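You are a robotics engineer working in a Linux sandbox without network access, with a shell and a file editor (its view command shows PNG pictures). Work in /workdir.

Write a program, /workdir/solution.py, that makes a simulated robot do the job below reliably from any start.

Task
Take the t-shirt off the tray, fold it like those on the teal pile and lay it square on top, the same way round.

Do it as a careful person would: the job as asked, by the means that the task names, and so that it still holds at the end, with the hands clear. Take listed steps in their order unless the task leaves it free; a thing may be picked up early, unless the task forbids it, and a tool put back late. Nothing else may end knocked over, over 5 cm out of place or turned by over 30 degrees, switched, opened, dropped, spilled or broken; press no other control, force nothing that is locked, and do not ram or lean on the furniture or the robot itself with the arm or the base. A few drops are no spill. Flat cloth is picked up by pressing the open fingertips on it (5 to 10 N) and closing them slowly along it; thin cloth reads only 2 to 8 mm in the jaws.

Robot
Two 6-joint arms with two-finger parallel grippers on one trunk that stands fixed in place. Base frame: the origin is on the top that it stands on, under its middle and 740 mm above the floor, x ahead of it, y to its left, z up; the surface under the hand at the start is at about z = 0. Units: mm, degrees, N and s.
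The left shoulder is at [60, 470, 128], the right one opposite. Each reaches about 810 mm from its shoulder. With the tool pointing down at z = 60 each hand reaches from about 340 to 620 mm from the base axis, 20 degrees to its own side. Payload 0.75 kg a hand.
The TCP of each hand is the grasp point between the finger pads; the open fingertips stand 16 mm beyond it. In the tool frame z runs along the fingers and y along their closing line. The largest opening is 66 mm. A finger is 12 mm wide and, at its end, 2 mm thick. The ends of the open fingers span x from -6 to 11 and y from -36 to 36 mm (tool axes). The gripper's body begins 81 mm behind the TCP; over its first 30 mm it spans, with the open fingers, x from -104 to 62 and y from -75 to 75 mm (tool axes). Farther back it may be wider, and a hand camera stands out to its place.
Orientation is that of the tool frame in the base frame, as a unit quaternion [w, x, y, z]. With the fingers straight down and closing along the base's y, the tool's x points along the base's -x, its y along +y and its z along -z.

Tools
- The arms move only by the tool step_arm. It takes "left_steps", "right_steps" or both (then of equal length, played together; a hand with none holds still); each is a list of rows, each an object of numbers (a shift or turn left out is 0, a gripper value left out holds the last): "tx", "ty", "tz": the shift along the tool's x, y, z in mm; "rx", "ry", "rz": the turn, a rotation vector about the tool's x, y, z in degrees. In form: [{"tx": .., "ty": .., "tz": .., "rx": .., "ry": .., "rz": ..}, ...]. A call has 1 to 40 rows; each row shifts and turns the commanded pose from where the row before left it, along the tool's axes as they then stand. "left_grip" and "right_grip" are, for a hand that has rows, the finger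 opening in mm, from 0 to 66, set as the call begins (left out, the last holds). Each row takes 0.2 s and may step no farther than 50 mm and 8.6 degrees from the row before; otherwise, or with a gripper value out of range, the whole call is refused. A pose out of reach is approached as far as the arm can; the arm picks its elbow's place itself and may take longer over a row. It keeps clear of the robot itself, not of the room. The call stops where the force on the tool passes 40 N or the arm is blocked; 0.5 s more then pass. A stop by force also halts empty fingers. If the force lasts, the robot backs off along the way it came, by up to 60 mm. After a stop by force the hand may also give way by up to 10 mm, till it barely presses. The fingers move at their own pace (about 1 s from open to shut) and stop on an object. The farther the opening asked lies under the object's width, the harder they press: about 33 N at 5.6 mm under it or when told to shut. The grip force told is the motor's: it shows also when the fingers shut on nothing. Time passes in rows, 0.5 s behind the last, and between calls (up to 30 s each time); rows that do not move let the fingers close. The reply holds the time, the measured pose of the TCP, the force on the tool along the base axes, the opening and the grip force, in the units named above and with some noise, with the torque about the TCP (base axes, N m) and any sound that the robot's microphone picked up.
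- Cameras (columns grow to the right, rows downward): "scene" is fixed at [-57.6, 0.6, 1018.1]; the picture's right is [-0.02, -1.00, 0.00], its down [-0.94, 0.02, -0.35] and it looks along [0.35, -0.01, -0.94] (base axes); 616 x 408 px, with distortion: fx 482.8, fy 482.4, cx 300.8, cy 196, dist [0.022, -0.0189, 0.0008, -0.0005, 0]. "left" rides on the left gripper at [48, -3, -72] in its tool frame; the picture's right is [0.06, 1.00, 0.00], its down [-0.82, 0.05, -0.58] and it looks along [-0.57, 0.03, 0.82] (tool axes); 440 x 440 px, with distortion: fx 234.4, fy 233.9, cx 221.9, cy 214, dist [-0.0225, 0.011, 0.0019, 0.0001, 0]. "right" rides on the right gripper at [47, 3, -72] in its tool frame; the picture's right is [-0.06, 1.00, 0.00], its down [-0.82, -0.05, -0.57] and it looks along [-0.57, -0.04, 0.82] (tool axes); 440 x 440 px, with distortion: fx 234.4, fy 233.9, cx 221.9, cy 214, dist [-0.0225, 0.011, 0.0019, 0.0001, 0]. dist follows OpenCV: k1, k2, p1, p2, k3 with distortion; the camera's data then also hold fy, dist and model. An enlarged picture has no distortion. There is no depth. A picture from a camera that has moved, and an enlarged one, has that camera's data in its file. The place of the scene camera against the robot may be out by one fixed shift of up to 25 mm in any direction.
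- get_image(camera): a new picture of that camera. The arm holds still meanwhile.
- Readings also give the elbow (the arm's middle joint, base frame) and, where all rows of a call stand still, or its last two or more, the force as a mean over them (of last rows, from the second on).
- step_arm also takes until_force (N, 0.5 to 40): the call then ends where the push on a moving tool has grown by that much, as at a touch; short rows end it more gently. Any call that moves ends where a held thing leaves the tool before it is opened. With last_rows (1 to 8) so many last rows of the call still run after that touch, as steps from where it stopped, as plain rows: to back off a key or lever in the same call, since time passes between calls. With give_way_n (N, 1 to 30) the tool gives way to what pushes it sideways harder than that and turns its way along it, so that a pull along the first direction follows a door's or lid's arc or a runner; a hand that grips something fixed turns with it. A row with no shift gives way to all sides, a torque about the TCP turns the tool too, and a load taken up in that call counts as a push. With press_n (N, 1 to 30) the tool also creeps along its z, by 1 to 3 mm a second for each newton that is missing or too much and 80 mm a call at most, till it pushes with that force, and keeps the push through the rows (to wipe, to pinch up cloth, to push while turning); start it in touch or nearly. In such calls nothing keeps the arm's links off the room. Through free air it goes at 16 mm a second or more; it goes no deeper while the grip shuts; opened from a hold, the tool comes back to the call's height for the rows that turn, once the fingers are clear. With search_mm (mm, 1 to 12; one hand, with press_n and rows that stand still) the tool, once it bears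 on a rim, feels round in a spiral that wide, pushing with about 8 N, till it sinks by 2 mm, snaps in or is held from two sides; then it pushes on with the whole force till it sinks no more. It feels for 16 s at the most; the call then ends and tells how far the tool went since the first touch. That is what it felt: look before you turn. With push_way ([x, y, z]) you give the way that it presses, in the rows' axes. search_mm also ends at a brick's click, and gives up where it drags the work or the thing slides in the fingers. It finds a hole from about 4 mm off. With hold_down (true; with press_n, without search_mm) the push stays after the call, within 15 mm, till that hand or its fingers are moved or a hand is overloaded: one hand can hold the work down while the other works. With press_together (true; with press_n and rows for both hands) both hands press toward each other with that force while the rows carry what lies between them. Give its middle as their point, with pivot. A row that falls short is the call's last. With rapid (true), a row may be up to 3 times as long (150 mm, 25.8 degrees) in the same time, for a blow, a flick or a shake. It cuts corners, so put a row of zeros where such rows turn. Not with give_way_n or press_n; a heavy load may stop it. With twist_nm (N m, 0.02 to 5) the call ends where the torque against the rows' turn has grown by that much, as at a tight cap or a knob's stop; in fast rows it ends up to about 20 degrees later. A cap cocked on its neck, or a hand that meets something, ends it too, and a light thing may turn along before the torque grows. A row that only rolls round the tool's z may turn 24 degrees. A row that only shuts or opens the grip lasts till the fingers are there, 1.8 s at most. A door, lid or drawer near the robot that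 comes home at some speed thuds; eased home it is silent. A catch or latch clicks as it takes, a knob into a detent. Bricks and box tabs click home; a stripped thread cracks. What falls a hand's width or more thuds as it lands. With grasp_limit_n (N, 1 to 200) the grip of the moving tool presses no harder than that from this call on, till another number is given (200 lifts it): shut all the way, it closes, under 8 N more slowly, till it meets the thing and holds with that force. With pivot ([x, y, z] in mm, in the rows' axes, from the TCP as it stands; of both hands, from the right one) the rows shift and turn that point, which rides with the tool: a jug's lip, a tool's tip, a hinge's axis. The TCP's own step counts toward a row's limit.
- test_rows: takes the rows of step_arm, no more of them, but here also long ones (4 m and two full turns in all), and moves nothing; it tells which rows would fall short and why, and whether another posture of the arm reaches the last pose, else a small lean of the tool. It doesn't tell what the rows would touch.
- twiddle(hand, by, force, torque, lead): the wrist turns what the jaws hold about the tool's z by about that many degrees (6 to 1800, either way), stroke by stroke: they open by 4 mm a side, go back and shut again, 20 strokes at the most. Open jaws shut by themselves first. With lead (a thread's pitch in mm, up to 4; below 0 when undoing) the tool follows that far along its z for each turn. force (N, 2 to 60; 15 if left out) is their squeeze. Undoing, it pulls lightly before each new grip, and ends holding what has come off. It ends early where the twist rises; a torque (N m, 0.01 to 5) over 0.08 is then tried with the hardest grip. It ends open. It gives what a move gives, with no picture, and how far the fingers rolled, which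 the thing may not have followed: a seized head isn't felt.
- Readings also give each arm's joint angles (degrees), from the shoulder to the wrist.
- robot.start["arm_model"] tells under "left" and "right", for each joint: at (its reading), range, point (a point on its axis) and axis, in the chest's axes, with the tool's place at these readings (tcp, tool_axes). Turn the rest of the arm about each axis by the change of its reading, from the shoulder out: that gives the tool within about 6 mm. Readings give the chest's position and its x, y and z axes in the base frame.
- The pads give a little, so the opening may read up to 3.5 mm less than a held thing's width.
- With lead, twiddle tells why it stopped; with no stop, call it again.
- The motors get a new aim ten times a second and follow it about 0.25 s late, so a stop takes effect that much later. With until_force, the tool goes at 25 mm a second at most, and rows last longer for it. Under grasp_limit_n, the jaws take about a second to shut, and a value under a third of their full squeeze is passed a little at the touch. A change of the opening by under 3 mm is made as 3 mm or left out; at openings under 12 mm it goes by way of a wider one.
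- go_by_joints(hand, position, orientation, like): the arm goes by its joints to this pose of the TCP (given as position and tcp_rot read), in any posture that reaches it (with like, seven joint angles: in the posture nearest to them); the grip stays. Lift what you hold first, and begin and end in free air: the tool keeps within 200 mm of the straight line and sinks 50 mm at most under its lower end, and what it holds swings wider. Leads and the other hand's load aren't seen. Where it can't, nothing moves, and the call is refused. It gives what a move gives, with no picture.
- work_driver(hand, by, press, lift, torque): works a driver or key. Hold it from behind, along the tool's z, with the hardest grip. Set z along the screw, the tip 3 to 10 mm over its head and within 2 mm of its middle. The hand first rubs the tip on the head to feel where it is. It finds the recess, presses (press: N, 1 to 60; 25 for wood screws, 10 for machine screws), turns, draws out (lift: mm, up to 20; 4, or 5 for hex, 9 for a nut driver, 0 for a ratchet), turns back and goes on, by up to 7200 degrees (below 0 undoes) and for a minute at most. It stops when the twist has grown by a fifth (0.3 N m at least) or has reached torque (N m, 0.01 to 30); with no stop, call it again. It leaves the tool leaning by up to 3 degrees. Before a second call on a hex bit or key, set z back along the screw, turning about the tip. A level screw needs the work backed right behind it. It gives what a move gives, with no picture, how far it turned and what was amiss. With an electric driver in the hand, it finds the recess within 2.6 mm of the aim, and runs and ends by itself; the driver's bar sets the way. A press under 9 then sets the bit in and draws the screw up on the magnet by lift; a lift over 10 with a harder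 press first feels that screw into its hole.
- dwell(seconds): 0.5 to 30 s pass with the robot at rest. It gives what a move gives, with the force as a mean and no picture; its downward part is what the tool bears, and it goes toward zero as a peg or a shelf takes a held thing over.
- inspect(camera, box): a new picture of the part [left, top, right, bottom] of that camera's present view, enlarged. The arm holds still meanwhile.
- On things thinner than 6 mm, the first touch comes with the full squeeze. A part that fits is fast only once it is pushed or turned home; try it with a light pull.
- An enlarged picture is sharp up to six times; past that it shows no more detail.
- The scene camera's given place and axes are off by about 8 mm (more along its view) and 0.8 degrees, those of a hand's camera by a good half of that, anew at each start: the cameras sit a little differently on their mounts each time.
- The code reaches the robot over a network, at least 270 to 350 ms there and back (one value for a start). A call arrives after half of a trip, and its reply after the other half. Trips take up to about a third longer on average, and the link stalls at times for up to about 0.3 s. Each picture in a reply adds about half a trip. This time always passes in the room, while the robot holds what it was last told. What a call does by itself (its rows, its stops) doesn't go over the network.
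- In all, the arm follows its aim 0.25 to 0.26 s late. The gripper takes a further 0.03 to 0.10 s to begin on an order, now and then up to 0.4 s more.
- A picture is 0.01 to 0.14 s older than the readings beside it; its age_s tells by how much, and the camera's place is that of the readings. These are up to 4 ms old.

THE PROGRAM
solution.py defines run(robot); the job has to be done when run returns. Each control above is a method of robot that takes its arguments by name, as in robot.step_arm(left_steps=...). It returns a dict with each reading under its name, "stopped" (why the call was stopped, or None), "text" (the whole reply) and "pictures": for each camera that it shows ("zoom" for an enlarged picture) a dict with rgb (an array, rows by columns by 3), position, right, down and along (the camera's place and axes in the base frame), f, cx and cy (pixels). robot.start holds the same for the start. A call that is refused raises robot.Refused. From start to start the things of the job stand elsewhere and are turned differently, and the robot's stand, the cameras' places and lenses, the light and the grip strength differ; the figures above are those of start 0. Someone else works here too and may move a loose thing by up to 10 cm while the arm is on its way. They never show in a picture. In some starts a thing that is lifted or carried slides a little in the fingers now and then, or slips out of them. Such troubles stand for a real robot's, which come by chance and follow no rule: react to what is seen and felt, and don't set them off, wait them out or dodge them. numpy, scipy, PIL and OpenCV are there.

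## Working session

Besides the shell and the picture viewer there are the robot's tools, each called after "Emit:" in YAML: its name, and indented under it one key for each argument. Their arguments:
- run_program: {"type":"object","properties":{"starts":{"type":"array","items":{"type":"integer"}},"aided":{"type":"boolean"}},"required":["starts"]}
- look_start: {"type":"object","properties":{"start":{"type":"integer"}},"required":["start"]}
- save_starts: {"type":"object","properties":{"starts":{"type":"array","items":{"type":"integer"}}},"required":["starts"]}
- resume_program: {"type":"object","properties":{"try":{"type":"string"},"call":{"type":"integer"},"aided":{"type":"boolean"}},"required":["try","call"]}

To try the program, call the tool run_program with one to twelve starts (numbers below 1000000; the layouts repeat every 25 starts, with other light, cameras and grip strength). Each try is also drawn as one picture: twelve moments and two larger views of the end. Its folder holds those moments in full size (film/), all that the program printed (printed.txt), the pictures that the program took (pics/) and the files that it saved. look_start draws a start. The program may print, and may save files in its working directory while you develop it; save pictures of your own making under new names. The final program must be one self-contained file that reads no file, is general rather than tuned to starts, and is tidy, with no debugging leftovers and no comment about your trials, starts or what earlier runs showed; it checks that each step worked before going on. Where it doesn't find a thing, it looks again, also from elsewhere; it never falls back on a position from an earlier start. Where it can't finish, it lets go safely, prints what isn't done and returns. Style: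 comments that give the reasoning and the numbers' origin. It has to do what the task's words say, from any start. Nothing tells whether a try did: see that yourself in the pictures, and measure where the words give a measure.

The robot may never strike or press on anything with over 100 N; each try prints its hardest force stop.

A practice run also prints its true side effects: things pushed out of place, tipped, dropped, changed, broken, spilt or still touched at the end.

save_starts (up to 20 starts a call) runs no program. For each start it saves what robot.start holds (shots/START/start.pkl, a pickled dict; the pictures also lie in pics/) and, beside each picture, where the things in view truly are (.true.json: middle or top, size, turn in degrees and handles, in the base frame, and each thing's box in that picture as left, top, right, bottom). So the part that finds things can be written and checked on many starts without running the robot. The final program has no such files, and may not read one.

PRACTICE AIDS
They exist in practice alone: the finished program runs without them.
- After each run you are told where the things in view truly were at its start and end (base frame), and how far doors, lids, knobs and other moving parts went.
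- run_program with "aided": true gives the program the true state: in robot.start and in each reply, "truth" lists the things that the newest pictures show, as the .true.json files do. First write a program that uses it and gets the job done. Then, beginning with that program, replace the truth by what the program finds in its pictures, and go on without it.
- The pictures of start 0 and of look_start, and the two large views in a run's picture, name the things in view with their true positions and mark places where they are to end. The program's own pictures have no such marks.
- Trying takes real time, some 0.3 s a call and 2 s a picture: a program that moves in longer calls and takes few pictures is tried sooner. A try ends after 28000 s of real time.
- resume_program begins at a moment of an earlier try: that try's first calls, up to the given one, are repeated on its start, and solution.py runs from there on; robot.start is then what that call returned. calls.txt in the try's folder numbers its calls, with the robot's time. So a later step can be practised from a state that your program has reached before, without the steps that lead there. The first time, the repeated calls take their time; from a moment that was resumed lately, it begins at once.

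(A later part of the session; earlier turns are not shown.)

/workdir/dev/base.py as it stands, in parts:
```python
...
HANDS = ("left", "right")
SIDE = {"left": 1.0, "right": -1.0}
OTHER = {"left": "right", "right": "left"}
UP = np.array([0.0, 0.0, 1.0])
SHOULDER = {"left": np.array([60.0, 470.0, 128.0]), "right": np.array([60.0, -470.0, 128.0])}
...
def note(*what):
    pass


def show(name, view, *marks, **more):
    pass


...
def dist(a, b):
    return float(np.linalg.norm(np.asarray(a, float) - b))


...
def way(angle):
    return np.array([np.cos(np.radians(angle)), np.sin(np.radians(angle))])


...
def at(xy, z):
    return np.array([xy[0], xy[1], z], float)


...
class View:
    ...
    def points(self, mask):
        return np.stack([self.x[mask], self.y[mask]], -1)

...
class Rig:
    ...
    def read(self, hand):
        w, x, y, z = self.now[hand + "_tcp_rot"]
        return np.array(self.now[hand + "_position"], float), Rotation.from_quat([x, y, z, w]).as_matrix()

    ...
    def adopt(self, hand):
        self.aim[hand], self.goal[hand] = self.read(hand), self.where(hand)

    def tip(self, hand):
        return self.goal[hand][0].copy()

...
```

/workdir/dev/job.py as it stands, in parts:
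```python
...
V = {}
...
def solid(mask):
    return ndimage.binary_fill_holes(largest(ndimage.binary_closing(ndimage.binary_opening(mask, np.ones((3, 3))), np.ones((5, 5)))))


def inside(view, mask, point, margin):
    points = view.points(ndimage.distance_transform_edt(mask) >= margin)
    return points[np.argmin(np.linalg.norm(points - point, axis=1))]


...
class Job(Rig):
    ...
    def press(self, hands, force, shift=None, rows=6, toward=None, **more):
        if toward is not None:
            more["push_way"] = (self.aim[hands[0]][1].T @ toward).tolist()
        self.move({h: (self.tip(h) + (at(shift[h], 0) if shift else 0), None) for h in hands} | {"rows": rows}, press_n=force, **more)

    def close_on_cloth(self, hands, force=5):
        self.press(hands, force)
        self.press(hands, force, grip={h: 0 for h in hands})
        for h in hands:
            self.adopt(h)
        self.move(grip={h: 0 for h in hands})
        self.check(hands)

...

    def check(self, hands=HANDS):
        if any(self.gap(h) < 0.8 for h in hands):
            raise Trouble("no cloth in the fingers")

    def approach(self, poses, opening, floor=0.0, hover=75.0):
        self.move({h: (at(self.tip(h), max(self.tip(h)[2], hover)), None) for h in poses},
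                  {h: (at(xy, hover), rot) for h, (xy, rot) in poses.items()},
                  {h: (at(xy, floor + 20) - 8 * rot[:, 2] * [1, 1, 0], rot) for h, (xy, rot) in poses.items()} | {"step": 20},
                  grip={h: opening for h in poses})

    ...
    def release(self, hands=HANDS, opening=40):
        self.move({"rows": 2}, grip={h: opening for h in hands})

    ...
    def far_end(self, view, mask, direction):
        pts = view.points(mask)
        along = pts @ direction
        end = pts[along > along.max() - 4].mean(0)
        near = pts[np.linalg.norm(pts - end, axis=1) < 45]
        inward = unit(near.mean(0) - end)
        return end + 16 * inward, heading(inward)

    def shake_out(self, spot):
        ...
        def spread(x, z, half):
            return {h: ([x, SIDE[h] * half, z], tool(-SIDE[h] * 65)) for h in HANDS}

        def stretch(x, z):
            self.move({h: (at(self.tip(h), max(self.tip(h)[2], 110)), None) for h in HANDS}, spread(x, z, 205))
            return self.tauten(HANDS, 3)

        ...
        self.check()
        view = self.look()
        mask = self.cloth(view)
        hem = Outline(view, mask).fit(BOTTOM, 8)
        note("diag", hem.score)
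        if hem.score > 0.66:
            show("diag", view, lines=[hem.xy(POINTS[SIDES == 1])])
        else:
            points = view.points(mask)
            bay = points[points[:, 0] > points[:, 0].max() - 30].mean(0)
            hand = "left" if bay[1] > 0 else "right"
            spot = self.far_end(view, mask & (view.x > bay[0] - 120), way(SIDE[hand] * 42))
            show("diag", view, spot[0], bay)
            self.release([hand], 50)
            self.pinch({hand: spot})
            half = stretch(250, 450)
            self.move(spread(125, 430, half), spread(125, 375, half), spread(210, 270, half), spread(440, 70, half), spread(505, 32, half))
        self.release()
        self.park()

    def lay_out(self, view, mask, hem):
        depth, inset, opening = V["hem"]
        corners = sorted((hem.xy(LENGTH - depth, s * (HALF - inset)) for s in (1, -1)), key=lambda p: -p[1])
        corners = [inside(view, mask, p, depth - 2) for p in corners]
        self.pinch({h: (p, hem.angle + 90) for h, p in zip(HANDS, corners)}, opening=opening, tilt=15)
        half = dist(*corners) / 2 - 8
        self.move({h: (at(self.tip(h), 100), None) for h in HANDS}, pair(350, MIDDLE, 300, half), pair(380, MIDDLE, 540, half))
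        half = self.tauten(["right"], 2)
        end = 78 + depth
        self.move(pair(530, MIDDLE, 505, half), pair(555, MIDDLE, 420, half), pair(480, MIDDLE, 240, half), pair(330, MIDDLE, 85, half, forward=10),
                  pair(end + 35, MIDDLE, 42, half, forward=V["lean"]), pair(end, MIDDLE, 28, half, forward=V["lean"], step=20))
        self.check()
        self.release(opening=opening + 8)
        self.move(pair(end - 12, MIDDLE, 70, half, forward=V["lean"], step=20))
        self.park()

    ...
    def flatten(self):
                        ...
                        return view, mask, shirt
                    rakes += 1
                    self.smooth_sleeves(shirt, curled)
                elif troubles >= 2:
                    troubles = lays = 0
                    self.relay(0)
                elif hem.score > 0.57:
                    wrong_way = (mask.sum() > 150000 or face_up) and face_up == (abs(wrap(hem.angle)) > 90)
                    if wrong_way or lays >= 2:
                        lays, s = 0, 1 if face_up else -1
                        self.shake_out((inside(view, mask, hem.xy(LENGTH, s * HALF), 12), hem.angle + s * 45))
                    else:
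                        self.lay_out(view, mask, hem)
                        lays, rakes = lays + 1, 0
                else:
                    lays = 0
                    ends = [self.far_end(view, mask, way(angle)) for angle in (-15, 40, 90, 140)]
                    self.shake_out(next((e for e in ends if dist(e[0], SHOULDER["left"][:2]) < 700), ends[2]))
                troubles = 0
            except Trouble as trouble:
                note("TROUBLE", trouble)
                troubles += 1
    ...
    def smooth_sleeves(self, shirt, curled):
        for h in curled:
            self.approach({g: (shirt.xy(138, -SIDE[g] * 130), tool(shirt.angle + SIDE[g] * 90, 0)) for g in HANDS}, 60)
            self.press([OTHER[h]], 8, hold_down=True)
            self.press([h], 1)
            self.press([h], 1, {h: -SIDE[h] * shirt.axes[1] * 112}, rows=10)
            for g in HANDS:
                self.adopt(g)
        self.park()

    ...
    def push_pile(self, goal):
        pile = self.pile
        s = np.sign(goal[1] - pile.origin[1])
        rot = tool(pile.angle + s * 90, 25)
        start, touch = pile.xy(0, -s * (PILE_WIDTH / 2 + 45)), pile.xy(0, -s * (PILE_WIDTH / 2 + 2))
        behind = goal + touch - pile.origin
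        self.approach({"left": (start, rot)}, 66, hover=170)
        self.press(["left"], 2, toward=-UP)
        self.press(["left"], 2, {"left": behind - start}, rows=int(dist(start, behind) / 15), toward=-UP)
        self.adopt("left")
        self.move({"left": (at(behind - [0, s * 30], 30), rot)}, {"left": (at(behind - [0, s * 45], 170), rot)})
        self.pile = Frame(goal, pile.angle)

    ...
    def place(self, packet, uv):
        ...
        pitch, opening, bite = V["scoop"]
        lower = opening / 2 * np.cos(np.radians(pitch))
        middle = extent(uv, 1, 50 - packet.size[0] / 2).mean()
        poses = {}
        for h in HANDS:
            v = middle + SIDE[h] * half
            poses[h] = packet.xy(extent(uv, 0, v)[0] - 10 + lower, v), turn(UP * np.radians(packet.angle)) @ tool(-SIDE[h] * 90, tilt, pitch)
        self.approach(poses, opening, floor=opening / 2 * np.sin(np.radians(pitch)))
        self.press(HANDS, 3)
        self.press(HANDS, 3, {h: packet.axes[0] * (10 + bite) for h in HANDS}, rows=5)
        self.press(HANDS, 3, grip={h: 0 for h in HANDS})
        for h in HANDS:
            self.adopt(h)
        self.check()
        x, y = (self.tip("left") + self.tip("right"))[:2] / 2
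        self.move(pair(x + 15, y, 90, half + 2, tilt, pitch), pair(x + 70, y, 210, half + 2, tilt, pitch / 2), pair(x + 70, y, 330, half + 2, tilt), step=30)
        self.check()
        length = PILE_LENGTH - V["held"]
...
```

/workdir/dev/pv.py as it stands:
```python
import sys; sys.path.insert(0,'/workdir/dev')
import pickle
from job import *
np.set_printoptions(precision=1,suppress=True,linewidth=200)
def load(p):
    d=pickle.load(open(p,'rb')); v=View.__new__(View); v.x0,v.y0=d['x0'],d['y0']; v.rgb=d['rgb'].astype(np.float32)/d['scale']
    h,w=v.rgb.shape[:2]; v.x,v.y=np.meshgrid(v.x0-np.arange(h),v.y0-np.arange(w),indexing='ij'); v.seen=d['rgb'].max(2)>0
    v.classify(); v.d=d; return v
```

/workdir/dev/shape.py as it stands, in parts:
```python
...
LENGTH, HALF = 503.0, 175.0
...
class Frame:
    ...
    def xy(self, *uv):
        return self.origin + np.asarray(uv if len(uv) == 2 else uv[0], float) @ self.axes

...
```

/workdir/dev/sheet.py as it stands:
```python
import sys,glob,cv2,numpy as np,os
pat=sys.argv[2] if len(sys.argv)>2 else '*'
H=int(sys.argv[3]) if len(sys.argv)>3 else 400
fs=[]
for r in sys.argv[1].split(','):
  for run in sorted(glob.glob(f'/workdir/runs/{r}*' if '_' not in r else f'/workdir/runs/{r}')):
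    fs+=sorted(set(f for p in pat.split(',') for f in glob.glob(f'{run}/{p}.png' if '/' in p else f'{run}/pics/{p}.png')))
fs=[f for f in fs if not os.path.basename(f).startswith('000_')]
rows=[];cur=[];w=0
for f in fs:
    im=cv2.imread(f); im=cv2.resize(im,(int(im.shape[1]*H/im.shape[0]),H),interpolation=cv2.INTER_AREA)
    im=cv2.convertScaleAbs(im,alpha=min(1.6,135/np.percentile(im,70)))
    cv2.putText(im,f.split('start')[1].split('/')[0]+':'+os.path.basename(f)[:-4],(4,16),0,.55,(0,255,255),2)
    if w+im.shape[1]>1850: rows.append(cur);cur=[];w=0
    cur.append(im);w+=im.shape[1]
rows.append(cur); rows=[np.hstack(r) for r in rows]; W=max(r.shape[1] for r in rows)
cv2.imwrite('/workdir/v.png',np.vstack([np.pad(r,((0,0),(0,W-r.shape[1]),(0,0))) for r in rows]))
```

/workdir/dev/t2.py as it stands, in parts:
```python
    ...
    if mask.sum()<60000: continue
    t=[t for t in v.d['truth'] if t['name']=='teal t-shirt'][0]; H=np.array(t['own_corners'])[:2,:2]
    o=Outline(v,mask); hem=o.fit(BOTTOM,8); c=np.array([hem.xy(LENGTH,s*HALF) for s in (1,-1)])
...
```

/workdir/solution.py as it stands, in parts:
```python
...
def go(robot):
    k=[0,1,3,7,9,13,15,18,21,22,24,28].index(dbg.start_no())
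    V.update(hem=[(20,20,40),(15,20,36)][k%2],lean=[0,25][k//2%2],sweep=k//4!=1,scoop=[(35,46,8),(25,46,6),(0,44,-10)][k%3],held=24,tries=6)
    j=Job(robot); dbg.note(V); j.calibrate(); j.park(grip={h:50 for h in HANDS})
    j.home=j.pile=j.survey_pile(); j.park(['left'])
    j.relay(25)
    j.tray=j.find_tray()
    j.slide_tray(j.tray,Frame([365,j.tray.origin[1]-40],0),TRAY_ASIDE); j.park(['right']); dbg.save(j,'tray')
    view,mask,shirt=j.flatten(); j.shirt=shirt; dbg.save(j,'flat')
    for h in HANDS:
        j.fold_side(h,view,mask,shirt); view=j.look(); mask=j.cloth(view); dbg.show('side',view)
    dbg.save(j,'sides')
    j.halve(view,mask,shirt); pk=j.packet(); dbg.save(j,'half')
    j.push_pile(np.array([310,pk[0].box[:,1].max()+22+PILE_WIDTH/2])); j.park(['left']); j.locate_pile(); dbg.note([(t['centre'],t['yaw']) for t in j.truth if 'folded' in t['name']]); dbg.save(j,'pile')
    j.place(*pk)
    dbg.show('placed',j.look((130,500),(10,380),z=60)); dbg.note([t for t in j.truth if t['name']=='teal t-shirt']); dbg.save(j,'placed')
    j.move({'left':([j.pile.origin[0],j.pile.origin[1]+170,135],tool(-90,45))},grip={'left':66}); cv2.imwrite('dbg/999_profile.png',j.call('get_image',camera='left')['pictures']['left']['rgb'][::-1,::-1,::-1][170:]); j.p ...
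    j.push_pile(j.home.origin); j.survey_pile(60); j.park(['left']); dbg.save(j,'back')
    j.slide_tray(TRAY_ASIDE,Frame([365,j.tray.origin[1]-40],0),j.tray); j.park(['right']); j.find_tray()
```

Emit:
run_program:
  starts: [0,1,3,7,9,13,15,18,21,22,24,28]
  aided: true

```text
start 0: the program ran to its end; ended at 331 s after 135 calls; force stops 0; side effects: none; picture: runs/023_start0/film.png
truly, at the start (base frame, mm): teal t-shirt middle [270.0, -184.0, 32.0], its own corners (two of the hem, then the upper outer ends) [[349.0, -265.0, 6.0], [291.0, -127.0, 5.0], [286.0, -146.0, 24.0], [277.0, -273.0, 5.0]], the middle of its top edge [213.0, -143.0, 9.0], 21% lying open; folded teal t-shirt middle [321.0, 583.0, 31.0], turned 91.0 degrees; folded teal t-shirt middle [313.0, 578.0, 10.0], turned 89.0 degrees; laundry tray middle [268.0, -184.0, 11.0], turned 71.0 degrees
truly, at the end (base frame, mm): teal t-shirt middle [194.0, -17.0, 7.0], its own corners (two of the hem, then the upper outer ends) [[207.0, -299.0, 2.0], [385.0, -7.0, 2.0], [177.0, 244.0, 9.0], [315.0, -168.0, 3.0]], the middle of its top edge [251.0, 107.0, 2.0], 55% lying open; folded teal t-shirt middle [321.0, 583.0, 31.0], turned 91.0 degrees; folded teal t-shirt middle [313.0, 578.0, 10.0], turned 89.0 degrees; laundry tray middle [349.0, -487.0, 11.0], turned 88.0 degrees

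start 1: the program ran to its end; ended at 252 s after 114 calls; force stops 0; side effects: none; picture: runs/023_start1/film.png
truly, at the start (base frame, mm): teal t-shirt middle [311.0, -200.0, 32.0], its own corners (two of the hem, then the upper outer ends) [[416.0, -242.0, 6.0], [308.0, -139.0, 5.0], [311.0, -158.0, 24.0], [353.0, -278.0, 5.0]], the middle of its top edge [242.0, -184.0, 9.0], 21% lying open; folded teal t-shirt middle [321.0, 583.0, 31.0], turned 91.0 degrees; folded teal t-shirt middle [313.0, 578.0, 10.0], turned 89.0 degrees; laundry tray middle [309.0, -200.0, 11.0], turned 95.0 degrees
truly, at the end (base frame, mm): teal t-shirt middle [372.0, 43.0, 5.0], its own corners (two of the hem, then the upper outer ends) [[256.0, -176.0, 2.0], [517.0, -214.0, 1.0], [466.0, 113.0, 1.0], [143.0, 177.0, 12.0]], the middle of its top edge [410.0, 261.0, 7.0], 82% lying open; folded teal t-shirt middle [321.0, 583.0, 31.0], turned 91.0 degrees; folded teal t-shirt middle [313.0, 578.0, 10.0], turned 89.0 degrees; laundry tray middle [373.0, -488.0, 11.0], turned 83.0 degrees

start 3: the program ran to its end; ended at 368 s after 145 calls; force stops 0; side effects: none; picture: runs/023_start3/film.png
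truly, at the start (base frame, mm): teal t-shirt middle [271.0, -178.0, 32.0], its own corners (two of the hem, then the upper outer ends) [[347.0, -262.0, 6.0], [294.0, -122.0, 5.0], [288.0, -141.0, 24.0], [274.0, -267.0, 5.0]], the middle of its top edge [215.0, -134.0, 9.0], 21% lying open; folded teal t-shirt middle [321.0, 583.0, 31.0], turned 91.0 degrees; folded teal t-shirt middle [313.0, 578.0, 10.0], turned 89.0 degrees; laundry tray middle [268.0, -178.0, 11.0], turned 69.0 degrees
truly, at the end (base frame, mm): teal t-shirt middle [240.0, 128.0, 22.0], its own corners (two of the hem, then the upper outer ends) [[347.0, 61.0, 12.0], [281.0, 80.0, 16.0], [407.0, 119.0, 1.0], [270.0, 93.0, 14.0]], the middle of its top edge [273.0, 128.0, 37.0], 25% lying open; folded teal t-shirt middle [321.0, 583.0, 31.0], turned 91.0 degrees; folded teal t-shirt middle [313.0, 578.0, 10.0], turned 89.0 degrees; laundry tray middle [357.0, -489.0, 11.0], turned 88.0 degrees

start 7: the program ran to its end; ended at 358 s after 145 calls; force stops 0; side effects: none; picture: runs/023_start7/film.png
truly, at the start (base frame, mm): teal t-shirt middle [265.0, -204.0, 32.0], its own corners (two of the hem, then the upper outer ends) [[339.0, -289.0, 6.0], [290.0, -148.0, 5.0], [284.0, -167.0, 24.0], [266.0, -293.0, 5.0]], the middle of its top edge [211.0, -158.0, 9.0], 21% lying open; folded teal t-shirt middle [321.0, 583.0, 31.0], turned 91.0 degrees; folded teal t-shirt middle [313.0, 578.0, 10.0], turned 89.0 degrees; laundry tray middle [263.0, -203.0, 11.0], turned 67.0 degrees
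truly, at the end (base frame, mm): teal t-shirt middle [353.0, -5.0, 11.0], its own corners (two of the hem, then the upper outer ends) [[134.0, 156.0, 12.0], [145.0, -180.0, 2.0], [473.0, -209.0, 1.0], [469.0, 210.0, 3.0]], the middle of its top edge [458.0, 9.0, 2.0], 65% lying open; folded teal t-shirt middle [321.0, 583.0, 31.0], turned 91.0 degrees; folded teal t-shirt middle [313.0, 578.0, 10.0], turned 89.0 degrees; laundry tray middle [362.0, -488.0, 11.0], turned 91.0 degrees

start 9: the program ran to its end; ended at 357 s after 145 calls; force stops 0; side effects: none; picture: runs/023_start9/film.png
truly, at the start (base frame, mm): teal t-shirt middle [264.0, -205.0, 32.0], its own corners (two of the hem, then the upper outer ends) [[371.0, -240.0, 6.0], [257.0, -145.0, 5.0], [261.0, -164.0, 24.0], [310.0, -281.0, 5.0]], the middle of its top edge [194.0, -194.0, 9.0], 21% lying open; folded teal t-shirt middle [321.0, 583.0, 31.0], turned 91.0 degrees; folded teal t-shirt middle [313.0, 578.0, 10.0], turned 89.0 degrees; laundry tray middle [262.0, -206.0, 11.0], turned 98.0 degrees
truly, at the end (base frame, mm): teal t-shirt middle [363.0, 14.0, 8.0], its own corners (two of the hem, then the upper outer ends) [[149.0, -196.0, 2.0], [109.0, 152.0, 11.0], [509.0, 223.0, 28.0], [483.0, -207.0, 1.0]], the middle of its top edge [490.0, 42.0, 2.0], 77% lying open; folded teal t-shirt middle [321.0, 583.0, 31.0], turned 91.0 degrees; folded teal t-shirt middle [313.0, 578.0, 10.0], turned 89.0 degrees; laundry tray middle [363.0, -485.0, 11.0], turned 88.0 degrees

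start 13: the program ran to its end; ended at 405 s after 165 calls; force stops 0; side effects: none; picture: runs/023_start13/film.png
truly, at the start (base frame, mm): teal t-shirt middle [297.0, -231.0, 32.0], its own corners (two of the hem, then the upper outer ends) [[406.0, -260.0, 6.0], [286.0, -172.0, 5.0], [291.0, -190.0, 24.0], [348.0, -304.0, 5.0]], the middle of its top edge [226.0, -225.0, 9.0], 21% lying open; folded teal t-shirt middle [321.0, 583.0, 31.0], turned 91.0 degrees; folded teal t-shirt middle [313.0, 578.0, 10.0], turned 89.0 degrees; laundry tray middle [295.0, -232.0, 11.0], turned 102.0 degrees
truly, at the end (base frame, mm): teal t-shirt middle [195.0, -37.0, 12.0], its own corners (two of the hem, then the upper outer ends) [[148.0, 254.0, 10.0], [350.0, 71.0, 9.0], [226.0, -192.0, 14.0], [368.0, -28.0, 5.0]], the middle of its top edge [207.0, -211.0, 33.0], 47% lying open; folded teal t-shirt middle [321.0, 583.0, 31.0], turned 91.0 degrees; folded teal t-shirt middle [313.0, 578.0, 10.0], turned 89.0 degrees; laundry tray middle [359.0, -490.0, 11.0], turned 88.0 degrees

start 15: the program ran to its end; ended at 344 s after 145 calls; force stops 0; side effects: none; picture: runs/023_start15/film.png
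truly, at the start (base frame, mm): teal t-shirt middle [272.0, -146.0, 32.0], its own corners (two of the hem, then the upper outer ends) [[367.0, -206.0, 6.0], [280.0, -86.0, 5.0], [279.0, -105.0, 24.0], [298.0, -231.0, 5.0]], the middle of its top edge [207.0, -118.0, 9.0], 21% lying open; folded teal t-shirt middle [321.0, 583.0, 31.0], turned 91.0 degrees; folded teal t-shirt middle [313.0, 578.0, 10.0], turned 89.0 degrees; laundry tray middle [270.0, -146.0, 11.0], turned 84.0 degrees
truly, at the end (base frame, mm): teal t-shirt middle [225.0, 128.0, 24.0], its own corners (two of the hem, then the upper outer ends) [[268.0, 20.0, 2.0], [284.0, 78.0, 21.0], [382.0, 145.0, 22.0], [236.0, 127.0, 3.0]], the middle of its top edge [295.0, 129.0, 30.0], 22% lying open; folded teal t-shirt middle [321.0, 583.0, 31.0], turned 91.0 degrees; folded teal t-shirt middle [313.0, 578.0, 10.0], turned 89.0 degrees; laundry tray middle [349.0, -490.0, 11.0], turned 91.0 degrees

start 18: the program ran to its end; ended at 360 s after 145 calls; force stops 0; side effects: none; picture: runs/023_start18/film.png
truly, at the start (base frame, mm): teal t-shirt middle [297.0, -144.0, 32.0], its own corners (two of the hem, then the upper outer ends) [[401.0, -189.0, 6.0], [295.0, -84.0, 5.0], [297.0, -103.0, 24.0], [337.0, -224.0, 5.0]], the middle of its top edge [228.0, -128.0, 9.0], 21% lying open; folded teal t-shirt middle [321.0, 583.0, 31.0], turned 91.0 degrees; folded teal t-shirt middle [313.0, 578.0, 10.0], turned 89.0 degrees; laundry tray middle [295.0, -145.0, 11.0], turned 93.0 degrees
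truly, at the end (base frame, mm): teal t-shirt middle [296.0, 129.0, 18.0], its own corners (two of the hem, then the upper outer ends) [[324.0, -2.0, 4.0], [217.0, 95.0, 39.0], [312.0, 130.0, 8.0], [393.0, 81.0, 1.0]], the middle of its top edge [385.0, 211.0, 2.0], 38% lying open; folded teal t-shirt middle [321.0, 583.0, 31.0], turned 91.0 degrees; folded teal t-shirt middle [313.0, 578.0, 10.0], turned 89.0 degrees; laundry tray middle [350.0, -487.0, 11.0], turned 93.0 degrees

start 21: the program ran to its end; ended at 318 s after 129 calls; force stops 0; side effects: none; picture: runs/023_start21/film.png
truly, at the start (base frame, mm): teal t-shirt middle [262.0, -160.0, 32.0], its own corners (two of the hem, then the upper outer ends) [[372.0, -182.0, 6.0], [247.0, -101.0, 5.0], [253.0, -119.0, 24.0], [316.0, -230.0, 5.0]], the middle of its top edge [190.0, -157.0, 9.0], 21% lying open; folded teal t-shirt middle [321.0, 583.0, 31.0], turned 91.0 degrees; folded teal t-shirt middle [313.0, 578.0, 10.0], turned 89.0 degrees; laundry tray middle [259.0, -161.0, 11.0], turned 105.0 degrees
truly, at the end (base frame, mm): teal t-shirt middle [246.0, 121.0, 24.0], its own corners (two of the hem, then the upper outer ends) [[348.0, 129.0, 14.0], [361.0, 176.0, 15.0], [289.0, 164.0, 30.0], [362.0, 114.0, 15.0]], the middle of its top edge [267.0, -25.0, 18.0], 25% lying open; folded teal t-shirt middle [321.0, 583.0, 31.0], turned 91.0 degrees; folded teal t-shirt middle [313.0, 578.0, 10.0], turned 89.0 degrees; laundry tray middle [363.0, -491.0, 11.0], turned 88.0 degrees

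start 22: the program ran to its end; ended at 374 s after 149 calls; force stops 0; side effects: none; picture: runs/023_start22/film.png
truly, at the start (base frame, mm): teal t-shirt middle [306.0, -166.0, 32.0], its own corners (two of the hem, then the upper outer ends) [[411.0, -208.0, 6.0], [303.0, -106.0, 5.0], [306.0, -125.0, 24.0], [348.0, -245.0, 5.0]], the middle of its top edge [237.0, -151.0, 9.0], 21% lying open; folded teal t-shirt middle [321.0, 583.0, 31.0], turned 91.0 degrees; folded teal t-shirt middle [313.0, 578.0, 10.0], turned 89.0 degrees; laundry tray middle [304.0, -167.0, 11.0], turned 95.0 degrees
truly, at the end (base frame, mm): teal t-shirt middle [373.0, 21.0, 7.0], its own corners (two of the hem, then the upper outer ends) [[150.0, -169.0, 5.0], [118.0, 160.0, 3.0], [486.0, 182.0, 6.0], [491.0, -209.0, 6.0]], the middle of its top edge [457.0, 46.0, 2.0], 79% lying open; folded teal t-shirt middle [321.0, 583.0, 31.0], turned 91.0 degrees; folded teal t-shirt middle [313.0, 578.0, 10.0], turned 89.0 degrees; laundry tray middle [357.0, -482.0, 11.0], turned 92.0 degrees

start 24: the program ran to its end; ended at 337 s after 140 calls; force stops 0; side effects: none; picture: runs/023_start24/film.png
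truly, at the start (base frame, mm): teal t-shirt middle [275.0, -197.0, 32.0], its own corners (two of the hem, then the upper outer ends) [[371.0, -257.0, 6.0], [283.0, -137.0, 5.0], [282.0, -156.0, 24.0], [303.0, -282.0, 5.0]], the middle of its top edge [210.0, -170.0, 9.0], 21% lying open; folded teal t-shirt middle [321.0, 583.0, 31.0], turned 91.0 degrees; folded teal t-shirt middle [313.0, 578.0, 10.0], turned 89.0 degrees; laundry tray middle [273.0, -197.0, 11.0], turned 85.0 degrees
truly, at the end (base frame, mm): teal t-shirt middle [292.0, -40.0, 7.0], its own corners (two of the hem, then the upper outer ends) [[151.0, -214.0, 10.0], [178.0, 70.0, 20.0], [408.0, 157.0, 19.0], [415.0, -193.0, 13.0]], the middle of its top edge [500.0, -31.0, 2.0], 72% lying open; folded teal t-shirt middle [321.0, 583.0, 31.0], turned 91.0 degrees; folded teal t-shirt middle [313.0, 578.0, 10.0], turned 89.0 degrees; laundry tray middle [335.0, -486.0, 11.0], turned 94.0 degrees

start 28: the program ran to its end; ended at 371 s after 149 calls; force stops 0; side effects: none; picture: runs/023_start28/film.png
truly, at the start (base frame, mm): teal t-shirt middle [271.0, -178.0, 32.0], its own corners (two of the hem, then the upper outer ends) [[347.0, -262.0, 6.0], [294.0, -122.0, 5.0], [288.0, -141.0, 24.0], [274.0, -267.0, 5.0]], the middle of its top edge [215.0, -134.0, 9.0], 21% lying open; folded teal t-shirt middle [321.0, 583.0, 31.0], turned 91.0 degrees; folded teal t-shirt middle [313.0, 578.0, 10.0], turned 89.0 degrees; laundry tray middle [268.0, -178.0, 11.0], turned 69.0 degrees
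truly, at the end (base frame, mm): teal t-shirt middle [223.0, -28.0, 13.0], its own corners (two of the hem, then the upper outer ends) [[393.0, -53.0, 2.0], [153.0, -236.0, 2.0], [357.0, -174.0, 1.0], [181.0, 219.0, 1.0]], the middle of its top edge [284.0, 101.0, 2.0], 44% lying open; folded teal t-shirt middle [321.0, 583.0, 31.0], turned 91.0 degrees; folded teal t-shirt middle [313.0, 578.0, 10.0], turned 89.0 degrees; laundry tray middle [355.0, -488.0, 11.0], turned 89.0 degrees
```

```bash
cd /workdir; cat > dev/ev.sh <<'E'
# ev.sh run pattern
for d in $(ls -d runs/$1_start* | sort -V); do echo -n "== ${d##*start}: "; grep -E "$2" $d/log.txt | grep -v 'raise' | sed 's/{.own.*//; s/ [0-9]*s [0-9]*r\]/]/g; s/\(\.[0-9]\)[0-9]*/\1/g; s/ call [0-9]* //; s/np.float64//g' | cut -c1-${3:-90} | tr '\n' '|'; echo; done
E
bash dev/ev.sh 023 'TROUBLE|Error|half' 60; python3 dev/sheet.py 023 'dbg/*state' 150
```

```text
== 0: [54] half 210.3|[64] half 210.0|[73] TROUBLE no cloth in the fingers|[83] half 139.6|[95] half 127.4|[114] half 211.8|[121] TROUBLE no cloth in the fingers|[131] TROUBLE no cloth in the fingers|
== 1: [54] half 212.7|[61] TROUBLE no cloth in the fingers|[80] half 209.2|[90] half 203.4|[95] TROUBLE out of reach|[99] TROUBLE out of reach|[108] TROUBLE no cloth in the fingers|[112] TROUBLE out of reach|
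== 3: [54] half 212.3|[61] TROUBLE no cloth in the fingers|[80] half 208.9|[87] TROUBLE no cloth in the fingers|[107] TROUBLE no cloth in the fingers|[124] half 206.0|[131] TROUBLE no cloth in the fingers|
== 7: [54] half 210.3|[61] TROUBLE no cloth in the fingers|[71] TROUBLE no cloth in the fingers|[98] half 212.0|[105] TROUBLE no cloth in the fingers|[124] half 214.8|[134] half 212.3|[143] TROUBLE no cloth in the fingers|
== 9: [54] half 211.8|[61] TROUBLE no cloth in the fingers|[80] half 210.3|[87] TROUBLE no cloth in the fingers|[107] TROUBLE no cloth in the fingers|[124] half 211.7|[134] half 213.4|[143] TROUBLE no cloth in the fingers|
== 13: [54] half 212.0|[61] TROUBLE no cloth in the fingers|[80] half 208.1|[87] TROUBLE no cloth in the fingers|[116] half 210.8|[123] TROUBLE no cloth in the fingers|[135] half 118.8|[154] half 208.4|[161] TROUBLE no cloth in the fingers|
== 15: [54] half 213.7|[61] TROUBLE no cloth in the fingers|[80] half 210.3|[87] TROUBLE no cloth in the fingers|[116] half 212.8|[123] TROUBLE no cloth in the fingers|[133] TROUBLE no cloth in the fingers|
== 18: [54] half 211.5|[61] TROUBLE no cloth in the fingers|[80] half 210.1|[87] TROUBLE no cloth in the fingers|[107] TROUBLE no cloth in the fingers|[124] half 212.1|[131] TROUBLE no cloth in the fingers|
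== 21: [54] half 207.8|[61] TROUBLE no cloth in the fingers|[71] TROUBLE no cloth in the fingers|[98] half 213.2|[105] TROUBLE no cloth in the fingers|[115] TROUBLE no cloth in the fingers|
== 22: [54] half 210.0|[61] TROUBLE no cloth in the fingers|[80] half 209.4|[90] half 207.3|[99] TROUBLE no cloth in the fingers|[107] TROUBLE no cloth in the fingers|[136] half 212.4|[146] half 212.8|
== 24: [54] half 211.4|[61] TROUBLE no cloth in the fingers|[80] half 208.0|[87] TROUBLE no cloth in the fingers|[107] TROUBLE no cloth in the fingers|[124] half 210.5|[136] half 133.5|
== 28: [54] half 211.2|[64] half 210.1|[79] TROUBLE no cloth in the fingers|[99] half 210.3|[109] TROUBLE no cloth in the fingers|[119] half 139.9|[138] half 211.7|[145] TROUBLE no cloth in the fingers|
```

View /workdir/v.png

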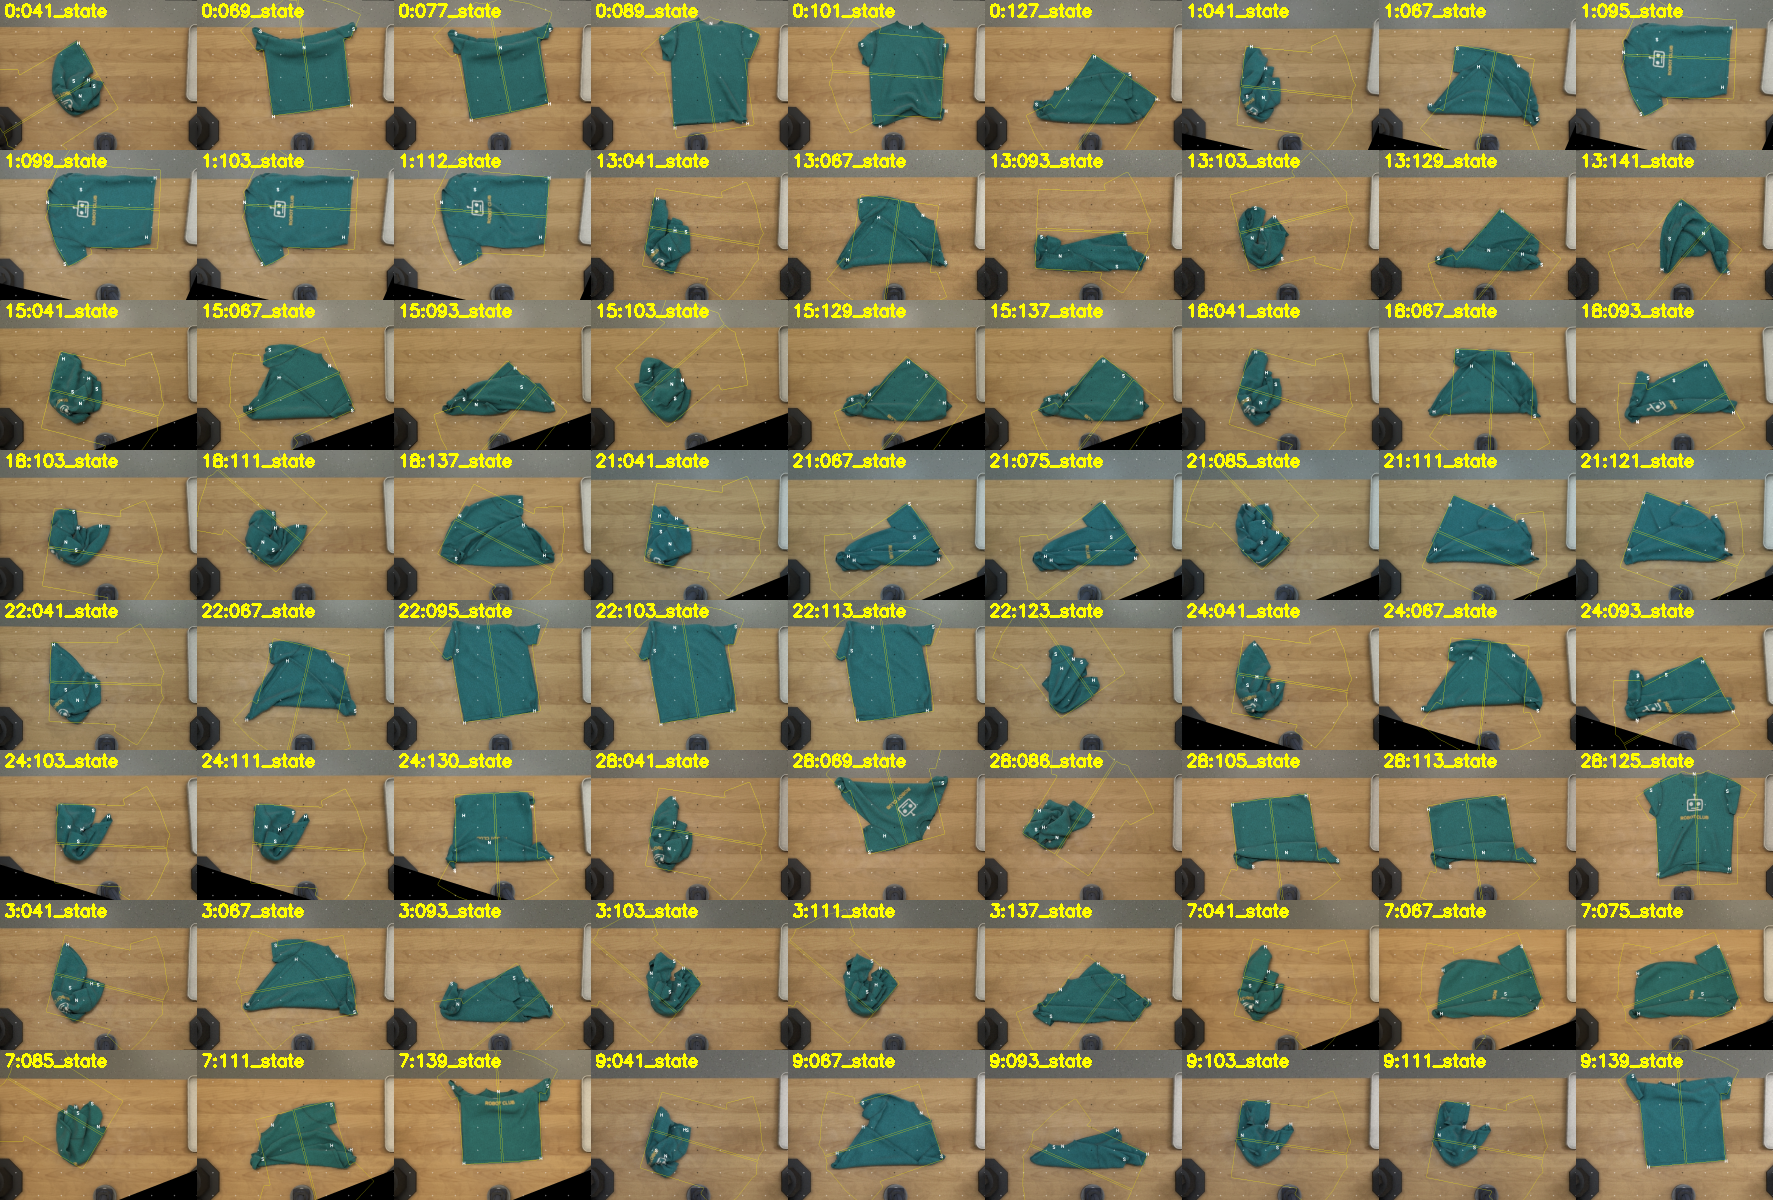

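```bash
cd /workdir; sed 's/ [0-9]*r\]/]/' runs/023_start3/log.txt | sed -n '/^\[42 /,/^\[62 /p' | cut -c1-230;  sed 's/ [0-9]*r\]/]/' runs/023_start0/log.txt | sed -n '/^\[70 /,/^\[87 /p' | cut -c1-200
```

```text
[42 82s]    l [433.7 178.7  24.8] F[ 1.9 -1.4  3.1] g43.9/0
[43 84s]    l [433.7 177.9   6.9] F[ 1.4 -0.2  3.9] g43.9/0
[44 87s]    l [433.4 176.9   4.1] F[-1.8  1.9  5.8] g1.8/31
[45 88s]    l [433.4 176.9   4.2] F[-1.3  2.2  4.3] g1.8/31
[46 96s]    l [319.8 397.9 201.5] F[ 6.8 -1.7  2.1] g1.8/31
[48 102s]    r [262.7  69.6  14.4] F[1.5 3.4 2.6] g43.7/0
[49 104s]    r [262.9  71.1   5.7] F[ 0.3 -1.3  9. ] g43.7/0
[50 107s]    r [258.1  71.7   5.9] F[-4.3 -5.6  6.5] g3.9/30
[51 108s]    r [258.2  71.7   5.9] F[-3.7 -5.7  7.3] g3.9/31
[52 112s]    l [424.4 201.6 383.6] F[-1.1  1.5 -5.2] g1.8/31 r [ 426.  -199.8  378. ] F[-0.4  0.9 -4.1] g3.7/31
[53 114s]    l [426.  210.7 385.4] F[11.1 -8.2 12.4] g1.8/31
[54 116s]    r [ 427.3 -213.6  383.6] F[10.6  8.7 10.9] g3.7/31
[54 116s] half 212.30348357489018
[55 120s]    l [157.8 210.3  42.3] F[ 1.6 -1.2  4.4] g1.8/31 r [ 156.  -209.4   44. ] F[ 1.1 -0.2  3.7] g3.7/31
[56 120s] diag 0.3942246497127938
[57 122s]    l [157.1 211.   39.6] F[-0.6  1.7  2.1] g49.9/0
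[58 126s]    l [452.4 113.9  38.2] F[ 2.  -1.4  2.9] g43.9/0
[59 128s]    l [452.9 113.4  19.8] F[ 1.5 -1.9  3. ] g43.9/0
[60 131s]    l [453.9 112.3   4.9] F[-0.7  0.8  7.8] g0.0/23
[61 132s]    l [453.9 112.3   4.8] F[-4.6  4.9  8.3] g0.0/23
[61 132s] TROUBLE no cloth in the fingers
[62 134s]    l [454.7 111.4   5.5] F[-1.7  1.2  8.6] g39.6/0
[70 150s]    l [156.1 118.5  27.5] F[-0.6 -2.2  3.2] g40.0/0 r [ 197.4 -187.6   29.2] F[1.4 0.9 3.7] g40.0/0
[71 152s]    l [156.6 116.   15.4] F[-0.4 -0.8  2.4] g40.0/0 r [ 198.2 -185.2   18.6] F[1.8 1.9 4.5] g40.0/0
[72 159s]    l [156.9 111.2   3.4] F[0.9 0.9 8.1] g0.0/26 r [ 198.6 -182.6   11.2] F[ 0.3 -0.1  7.9] g0.3/1
[73 160s]    l [156.9 111.2   3.4] F[0.7 1.9 8.6] g0.0/26 r [ 198.6 -182.5   11.2] F[2.6 1.1 9.5] g0.3/0
[73 160s] TROUBLE no cloth in the fingers
[74 162s]    l [158.2 111.3   3.9] F[0.1 2.9 6.1] g39.4/0 r [ 197.1 -181.7   11.2] F[-0.5  1.2 10.7] g40.0/0
[75 166s]    l [296.4 536.1 235.8] F[-4.5 -1.7 -5.5] g40.0/0 r [ 299.8 -537.9  234.7] F[-5.1  1.5 -6.3] g40.3/0
[77 166s] flatten 126801 shirt [0.39, 645.89, 30.17, -172.12] hem [0.91, -168.55] print 0
[78 172s]    l [136.7 115.2  19.9] F[ 0.6 -1.7  4.2] g40.0/0 r [ 200.2 -190.1   19.2] F[1.  1.8 3.9] g40.3/0
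[79 174s]    l [136.6 112.5   7.1] F[ 0.7 -1.9  4.3] g40.0/0 r [ 202.  -187.8   11.2] F[ 1.4  0.  14.2] g40.0/0
[80 177s]    l [136.9 110.3   4.6] F[-0.1  1.6  9.3] g2.0/33 r [ 201.8 -187.5   10.6] F[1.9 3.  8.7] g3.2/32
[81 178s]    l [136.9 110.3   4.5] F[-0.4  2.3  9.8] g2.0/33 r [ 201.7 -187.5   10.6] F[ 3.1  1.5 10.4] g3.2/33
[82 182s]    l [387.3  77.2 513.7] F[-0.4  0.6 -4.7] g2.0/33 r [ 391.5 -195.4  523.7] F[ 8.2  4.6 11.7] g3.2/33
[83 185s]    r [ 393.4 -201.3  524.5] F[ 9.3  5.4 13. ] g3.2/33
[83 185s] half 139.6777480652628
[84 191s]    l [97.2 88.1 20.4] F[ 1.2 -4.9  0.4] g2.0/33 r [ 104.5 -194.7   29.7] F[2.3 1.8 3.2] g3.2/33
[85 193s]    l [96.8 88.5 20.2] F[ 1.4 -3.   0.7] g48.1/0 r [ 104.1 -195.3   28.9] F[0.3 1.8 3.1] g48.4/0
[86 194s]    l [85.2 91.5 53.2] F[ 0.8  0.5 -6. ] g48.1/0 r [  91.8 -200.1   62.2] F[ 0.7 -0.5 -5.6] g48.4/0
[87 198s]    l [293.5 538.1 235.2] F[-5.3 -0.5 -4.7] g48.1/0 r [ 296.4 -538.2  240. ] F[-4.   1.4 -5. ] g48.4/0
```

```bash
cd /workdir; cat > dev/t3.py <<'E'
from pv import *
import glob
for f in sorted(glob.glob('/workdir/runs/02[123]*/dbg/*diag.pkl')):
    v=load(f); mask=solid(v.teal&(v.y<440)); p=v.points(mask)
    t=[t for t in v.d['truth'] if t['name']=='teal t-shirt'][0]; C=np.array(t['own_corners'])[:,:2]
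    out=[]
    far=p[p[:,0]>max(p[:,0].max()-130,250)]
    if len(far)<10: continue
    for s in (1,-1):
        a=far@way(s*42); e=far[a>a.max()-4].mean(0); n=(np.linalg.norm(p-e,axis=1)<50).sum(); d=np.linalg.norm(C-e,axis=1)
        out.append((n,'HHSS'[d.argmin()]+str(int(d.min())),'LR'[s<0]))
    out.sort(); print(f[16:-9].replace('start','').replace('/dbg',''),out[0][2],out[0][1],out[0][0],out[1][0],end=' | ')
E
cd dev; python3 t3.py
```

```text
1_0/050 L S23 2478 3057 | 1_1/050 L S24 2746 3292 | 1_13/050 R S204 2847 3613 | 1_15/050 L S10 2721 3237 | 1_18/050 L S9 2569 4030 | 1_3/050 L S19 2683 3373 | 1_7/050 L H3 2276 3452 | 1_9/050 L S6 2697 3124 | 2_0/052 L S37 2671 3256 | 2_1/052 L S6 2517 2986 | 2_13/052 L S31 2719 3073 | 2_13/098 L H35 2720 3341 | 2_15/052 L S17 2506 2892 | 2_18/052 R S92 2162 2520 | 2_18/084 L S9 2281 3281 | 2_21/052 L H7 2483 2673 | 2_22/052 L S31 2809 2986 | 2_24/052 L S35 2800 3472 | 2_24/106 R S36 2400 3065 | 2_28/052 L S37 2885 3102 | 2_3/052 L S27 2752 3063 | 2_7/052 L S10 2880 3530 | 2_7/088 R H100 3935 4081 | 2_7/110 R S13 2386 2660 | 2_9/052 L S28 2828 3032 | 3_0/056 L S14 2702 3039 | 3_0/116 R S5 2202 2427 | 3_1/056 L S8 2659 3126 | 3_1/082 R H6 2500 4033 | 3_13/056 L S12 2681 3182 | 3_13/082 R H10 2361 4063 | 3_13/118 L H13 2423 3954 | 3_13/156 L H3 2618 3254 | 3_15/056 L S20 2541 2950 | 3_15/082 R S85 1433 3468 | 3_15/118 L H139 3738 3777 | 3_18/056 L S10 2541 2925 | 3_18/082 L S49 2368 2593 | 3_18/126 R S20 2511 3430 | 3_21/056 R S13 3350 4007 | 3_21/100 L H43 2276 2903 | 3_22/056 L S7 2676 3191 | 3_22/082 L S109 2872 3214 | 3_22/138 R S10 2343 3099 | 3_24/056 L S23 3171 3705 | 3_24/082 L S37 2150 2504 | 3_24/126 L H80 2605 3164 | 3_28/056 L H16 2388 3396 | 3_28/101 L H6 2318 2465 | 3_28/140 R S8 2459 2958 | 3_3/056 L S14 2537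 3631 | 3_3/082 R S53 2417 2694 | 3_3/126 R S10 2372 2839 | 3_7/056 R S8 2352 2912 | 3_7/100 R S11 2403 3262 | 3_7/126 R S19 2352 3337 | 3_9/056 L S14 2912 3101 | 3_9/082 R H1 2656 4089 | 3_9/126 R S13 2714 2956 | 
```

```bash
cd /workdir; python3 - <<'E'
s=open('dev/job.py').read()
def sub(a,b,new):
    global s
    i=s.index(a); j=s.index(b,i); s=s[:i]+new+s[j:]
sub('    def close_on_cloth(','    def check(','''    def touch(self, hands, force, **more):
        for rows in (8, 5, 5, 5, 5, 5):
            before = {h: self.read(h)[0] for h in hands}
            self.press(hands, force, rows=rows, **more)
            if all(dist(self.read(h)[0], before[h]) < 5 or self.now[h + "_contact_force"][2] > 7 for h in hands):
                return

    def close_on_cloth(self, hands, force=5):
        self.touch(hands, force)
        self.press(hands, force, grip={h: 0 for h in hands})
        for h in hands:
            self.adopt(h)
        self.check(hands)

    def tauten(self, hands, force, rows):
        self.check()
        for h in hands:
            before = self.read(h)[0]
            self.press([h], force, rows=rows, toward=[0, SIDE[h], 0])
            crept = (self.read(h)[0] - before) * [0, 1, 0]
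            self.aim[h], self.goal[h] = ((p + crept, rot) for p, rot in (self.aim[h], self.goal[h]))
        self.check()
        half = dist(self.tip("left"), self.tip("right")) / 2
        note("half", half)
        return half

''')
s=s.replace('at(xy, floor + 20)','at(xy, floor + 16)')
s=s.replace('''spread(x, z, 205))
            return self.tauten(HANDS, 3)''','''spread(x, z, 220))
            return self.tauten(HANDS, 3, 12) if V["taut"] else 243''')
s=s.replace('''        half = dist(*corners) / 2 - 8
''','''        half = dist(*corners) / 2 + (-4 if V["taut"] else 4)
''').replace('''        half = self.tauten(["right"], 2)
''','''        half = self.tauten(["right"], 2, 12) if V["taut"] else half
''')
sub('            points = view.points(mask)\n            bay','            self.release([hand], 50)','''            points = view.points(mask)
            far = mask & (view.x > max(points[:, 0].max() - 130, 250))
            ends = {h: self.far_end(view, far, way(SIDE[h] * 42)) for h in HANDS}
            hand = min(HANDS, key=lambda h: np.sum(np.linalg.norm(points - ends[h][0] + 16 * way(ends[h][1]), axis=1) < 50))
            spot = ends[hand]
            show("diag", view, spot[0])
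''')
sub('                    if wrong_way or lays >= 2:','                    else:\n                        self.lay_out','''                    s = 1 if face_up else -1
                    corner = inside(view, mask, hem.xy(LENGTH, s * HALF), 12)
                    if (wrong_way or lays >= 2) and dist(corner, SHOULDER["left"][:2]) < 715:
                        lays = 0
                        self.shake_out((corner, hem.angle + s * 45))
''')
s=s.replace('''            self.press([OTHER[h]], 8, hold_down=True)
            self.press([h], 1)
''','''            self.touch(HANDS, 1)
            self.press([OTHER[h]], 8, hold_down=True)
''')
s=s.replace('''        self.press(["left"], 2, toward=-UP)
''','''        self.touch(["left"], 2, toward=-UP)
''').replace('''        self.press(HANDS, 3)
''','''        self.touch(HANDS, 3)
''')
open('dev/job.py','w').write(s)
E
sed -i 's/held=24,tries=6)/held=24,tries=5,taut=k%4 in (0,3))/' solution.py
```

```text
(no output)
```

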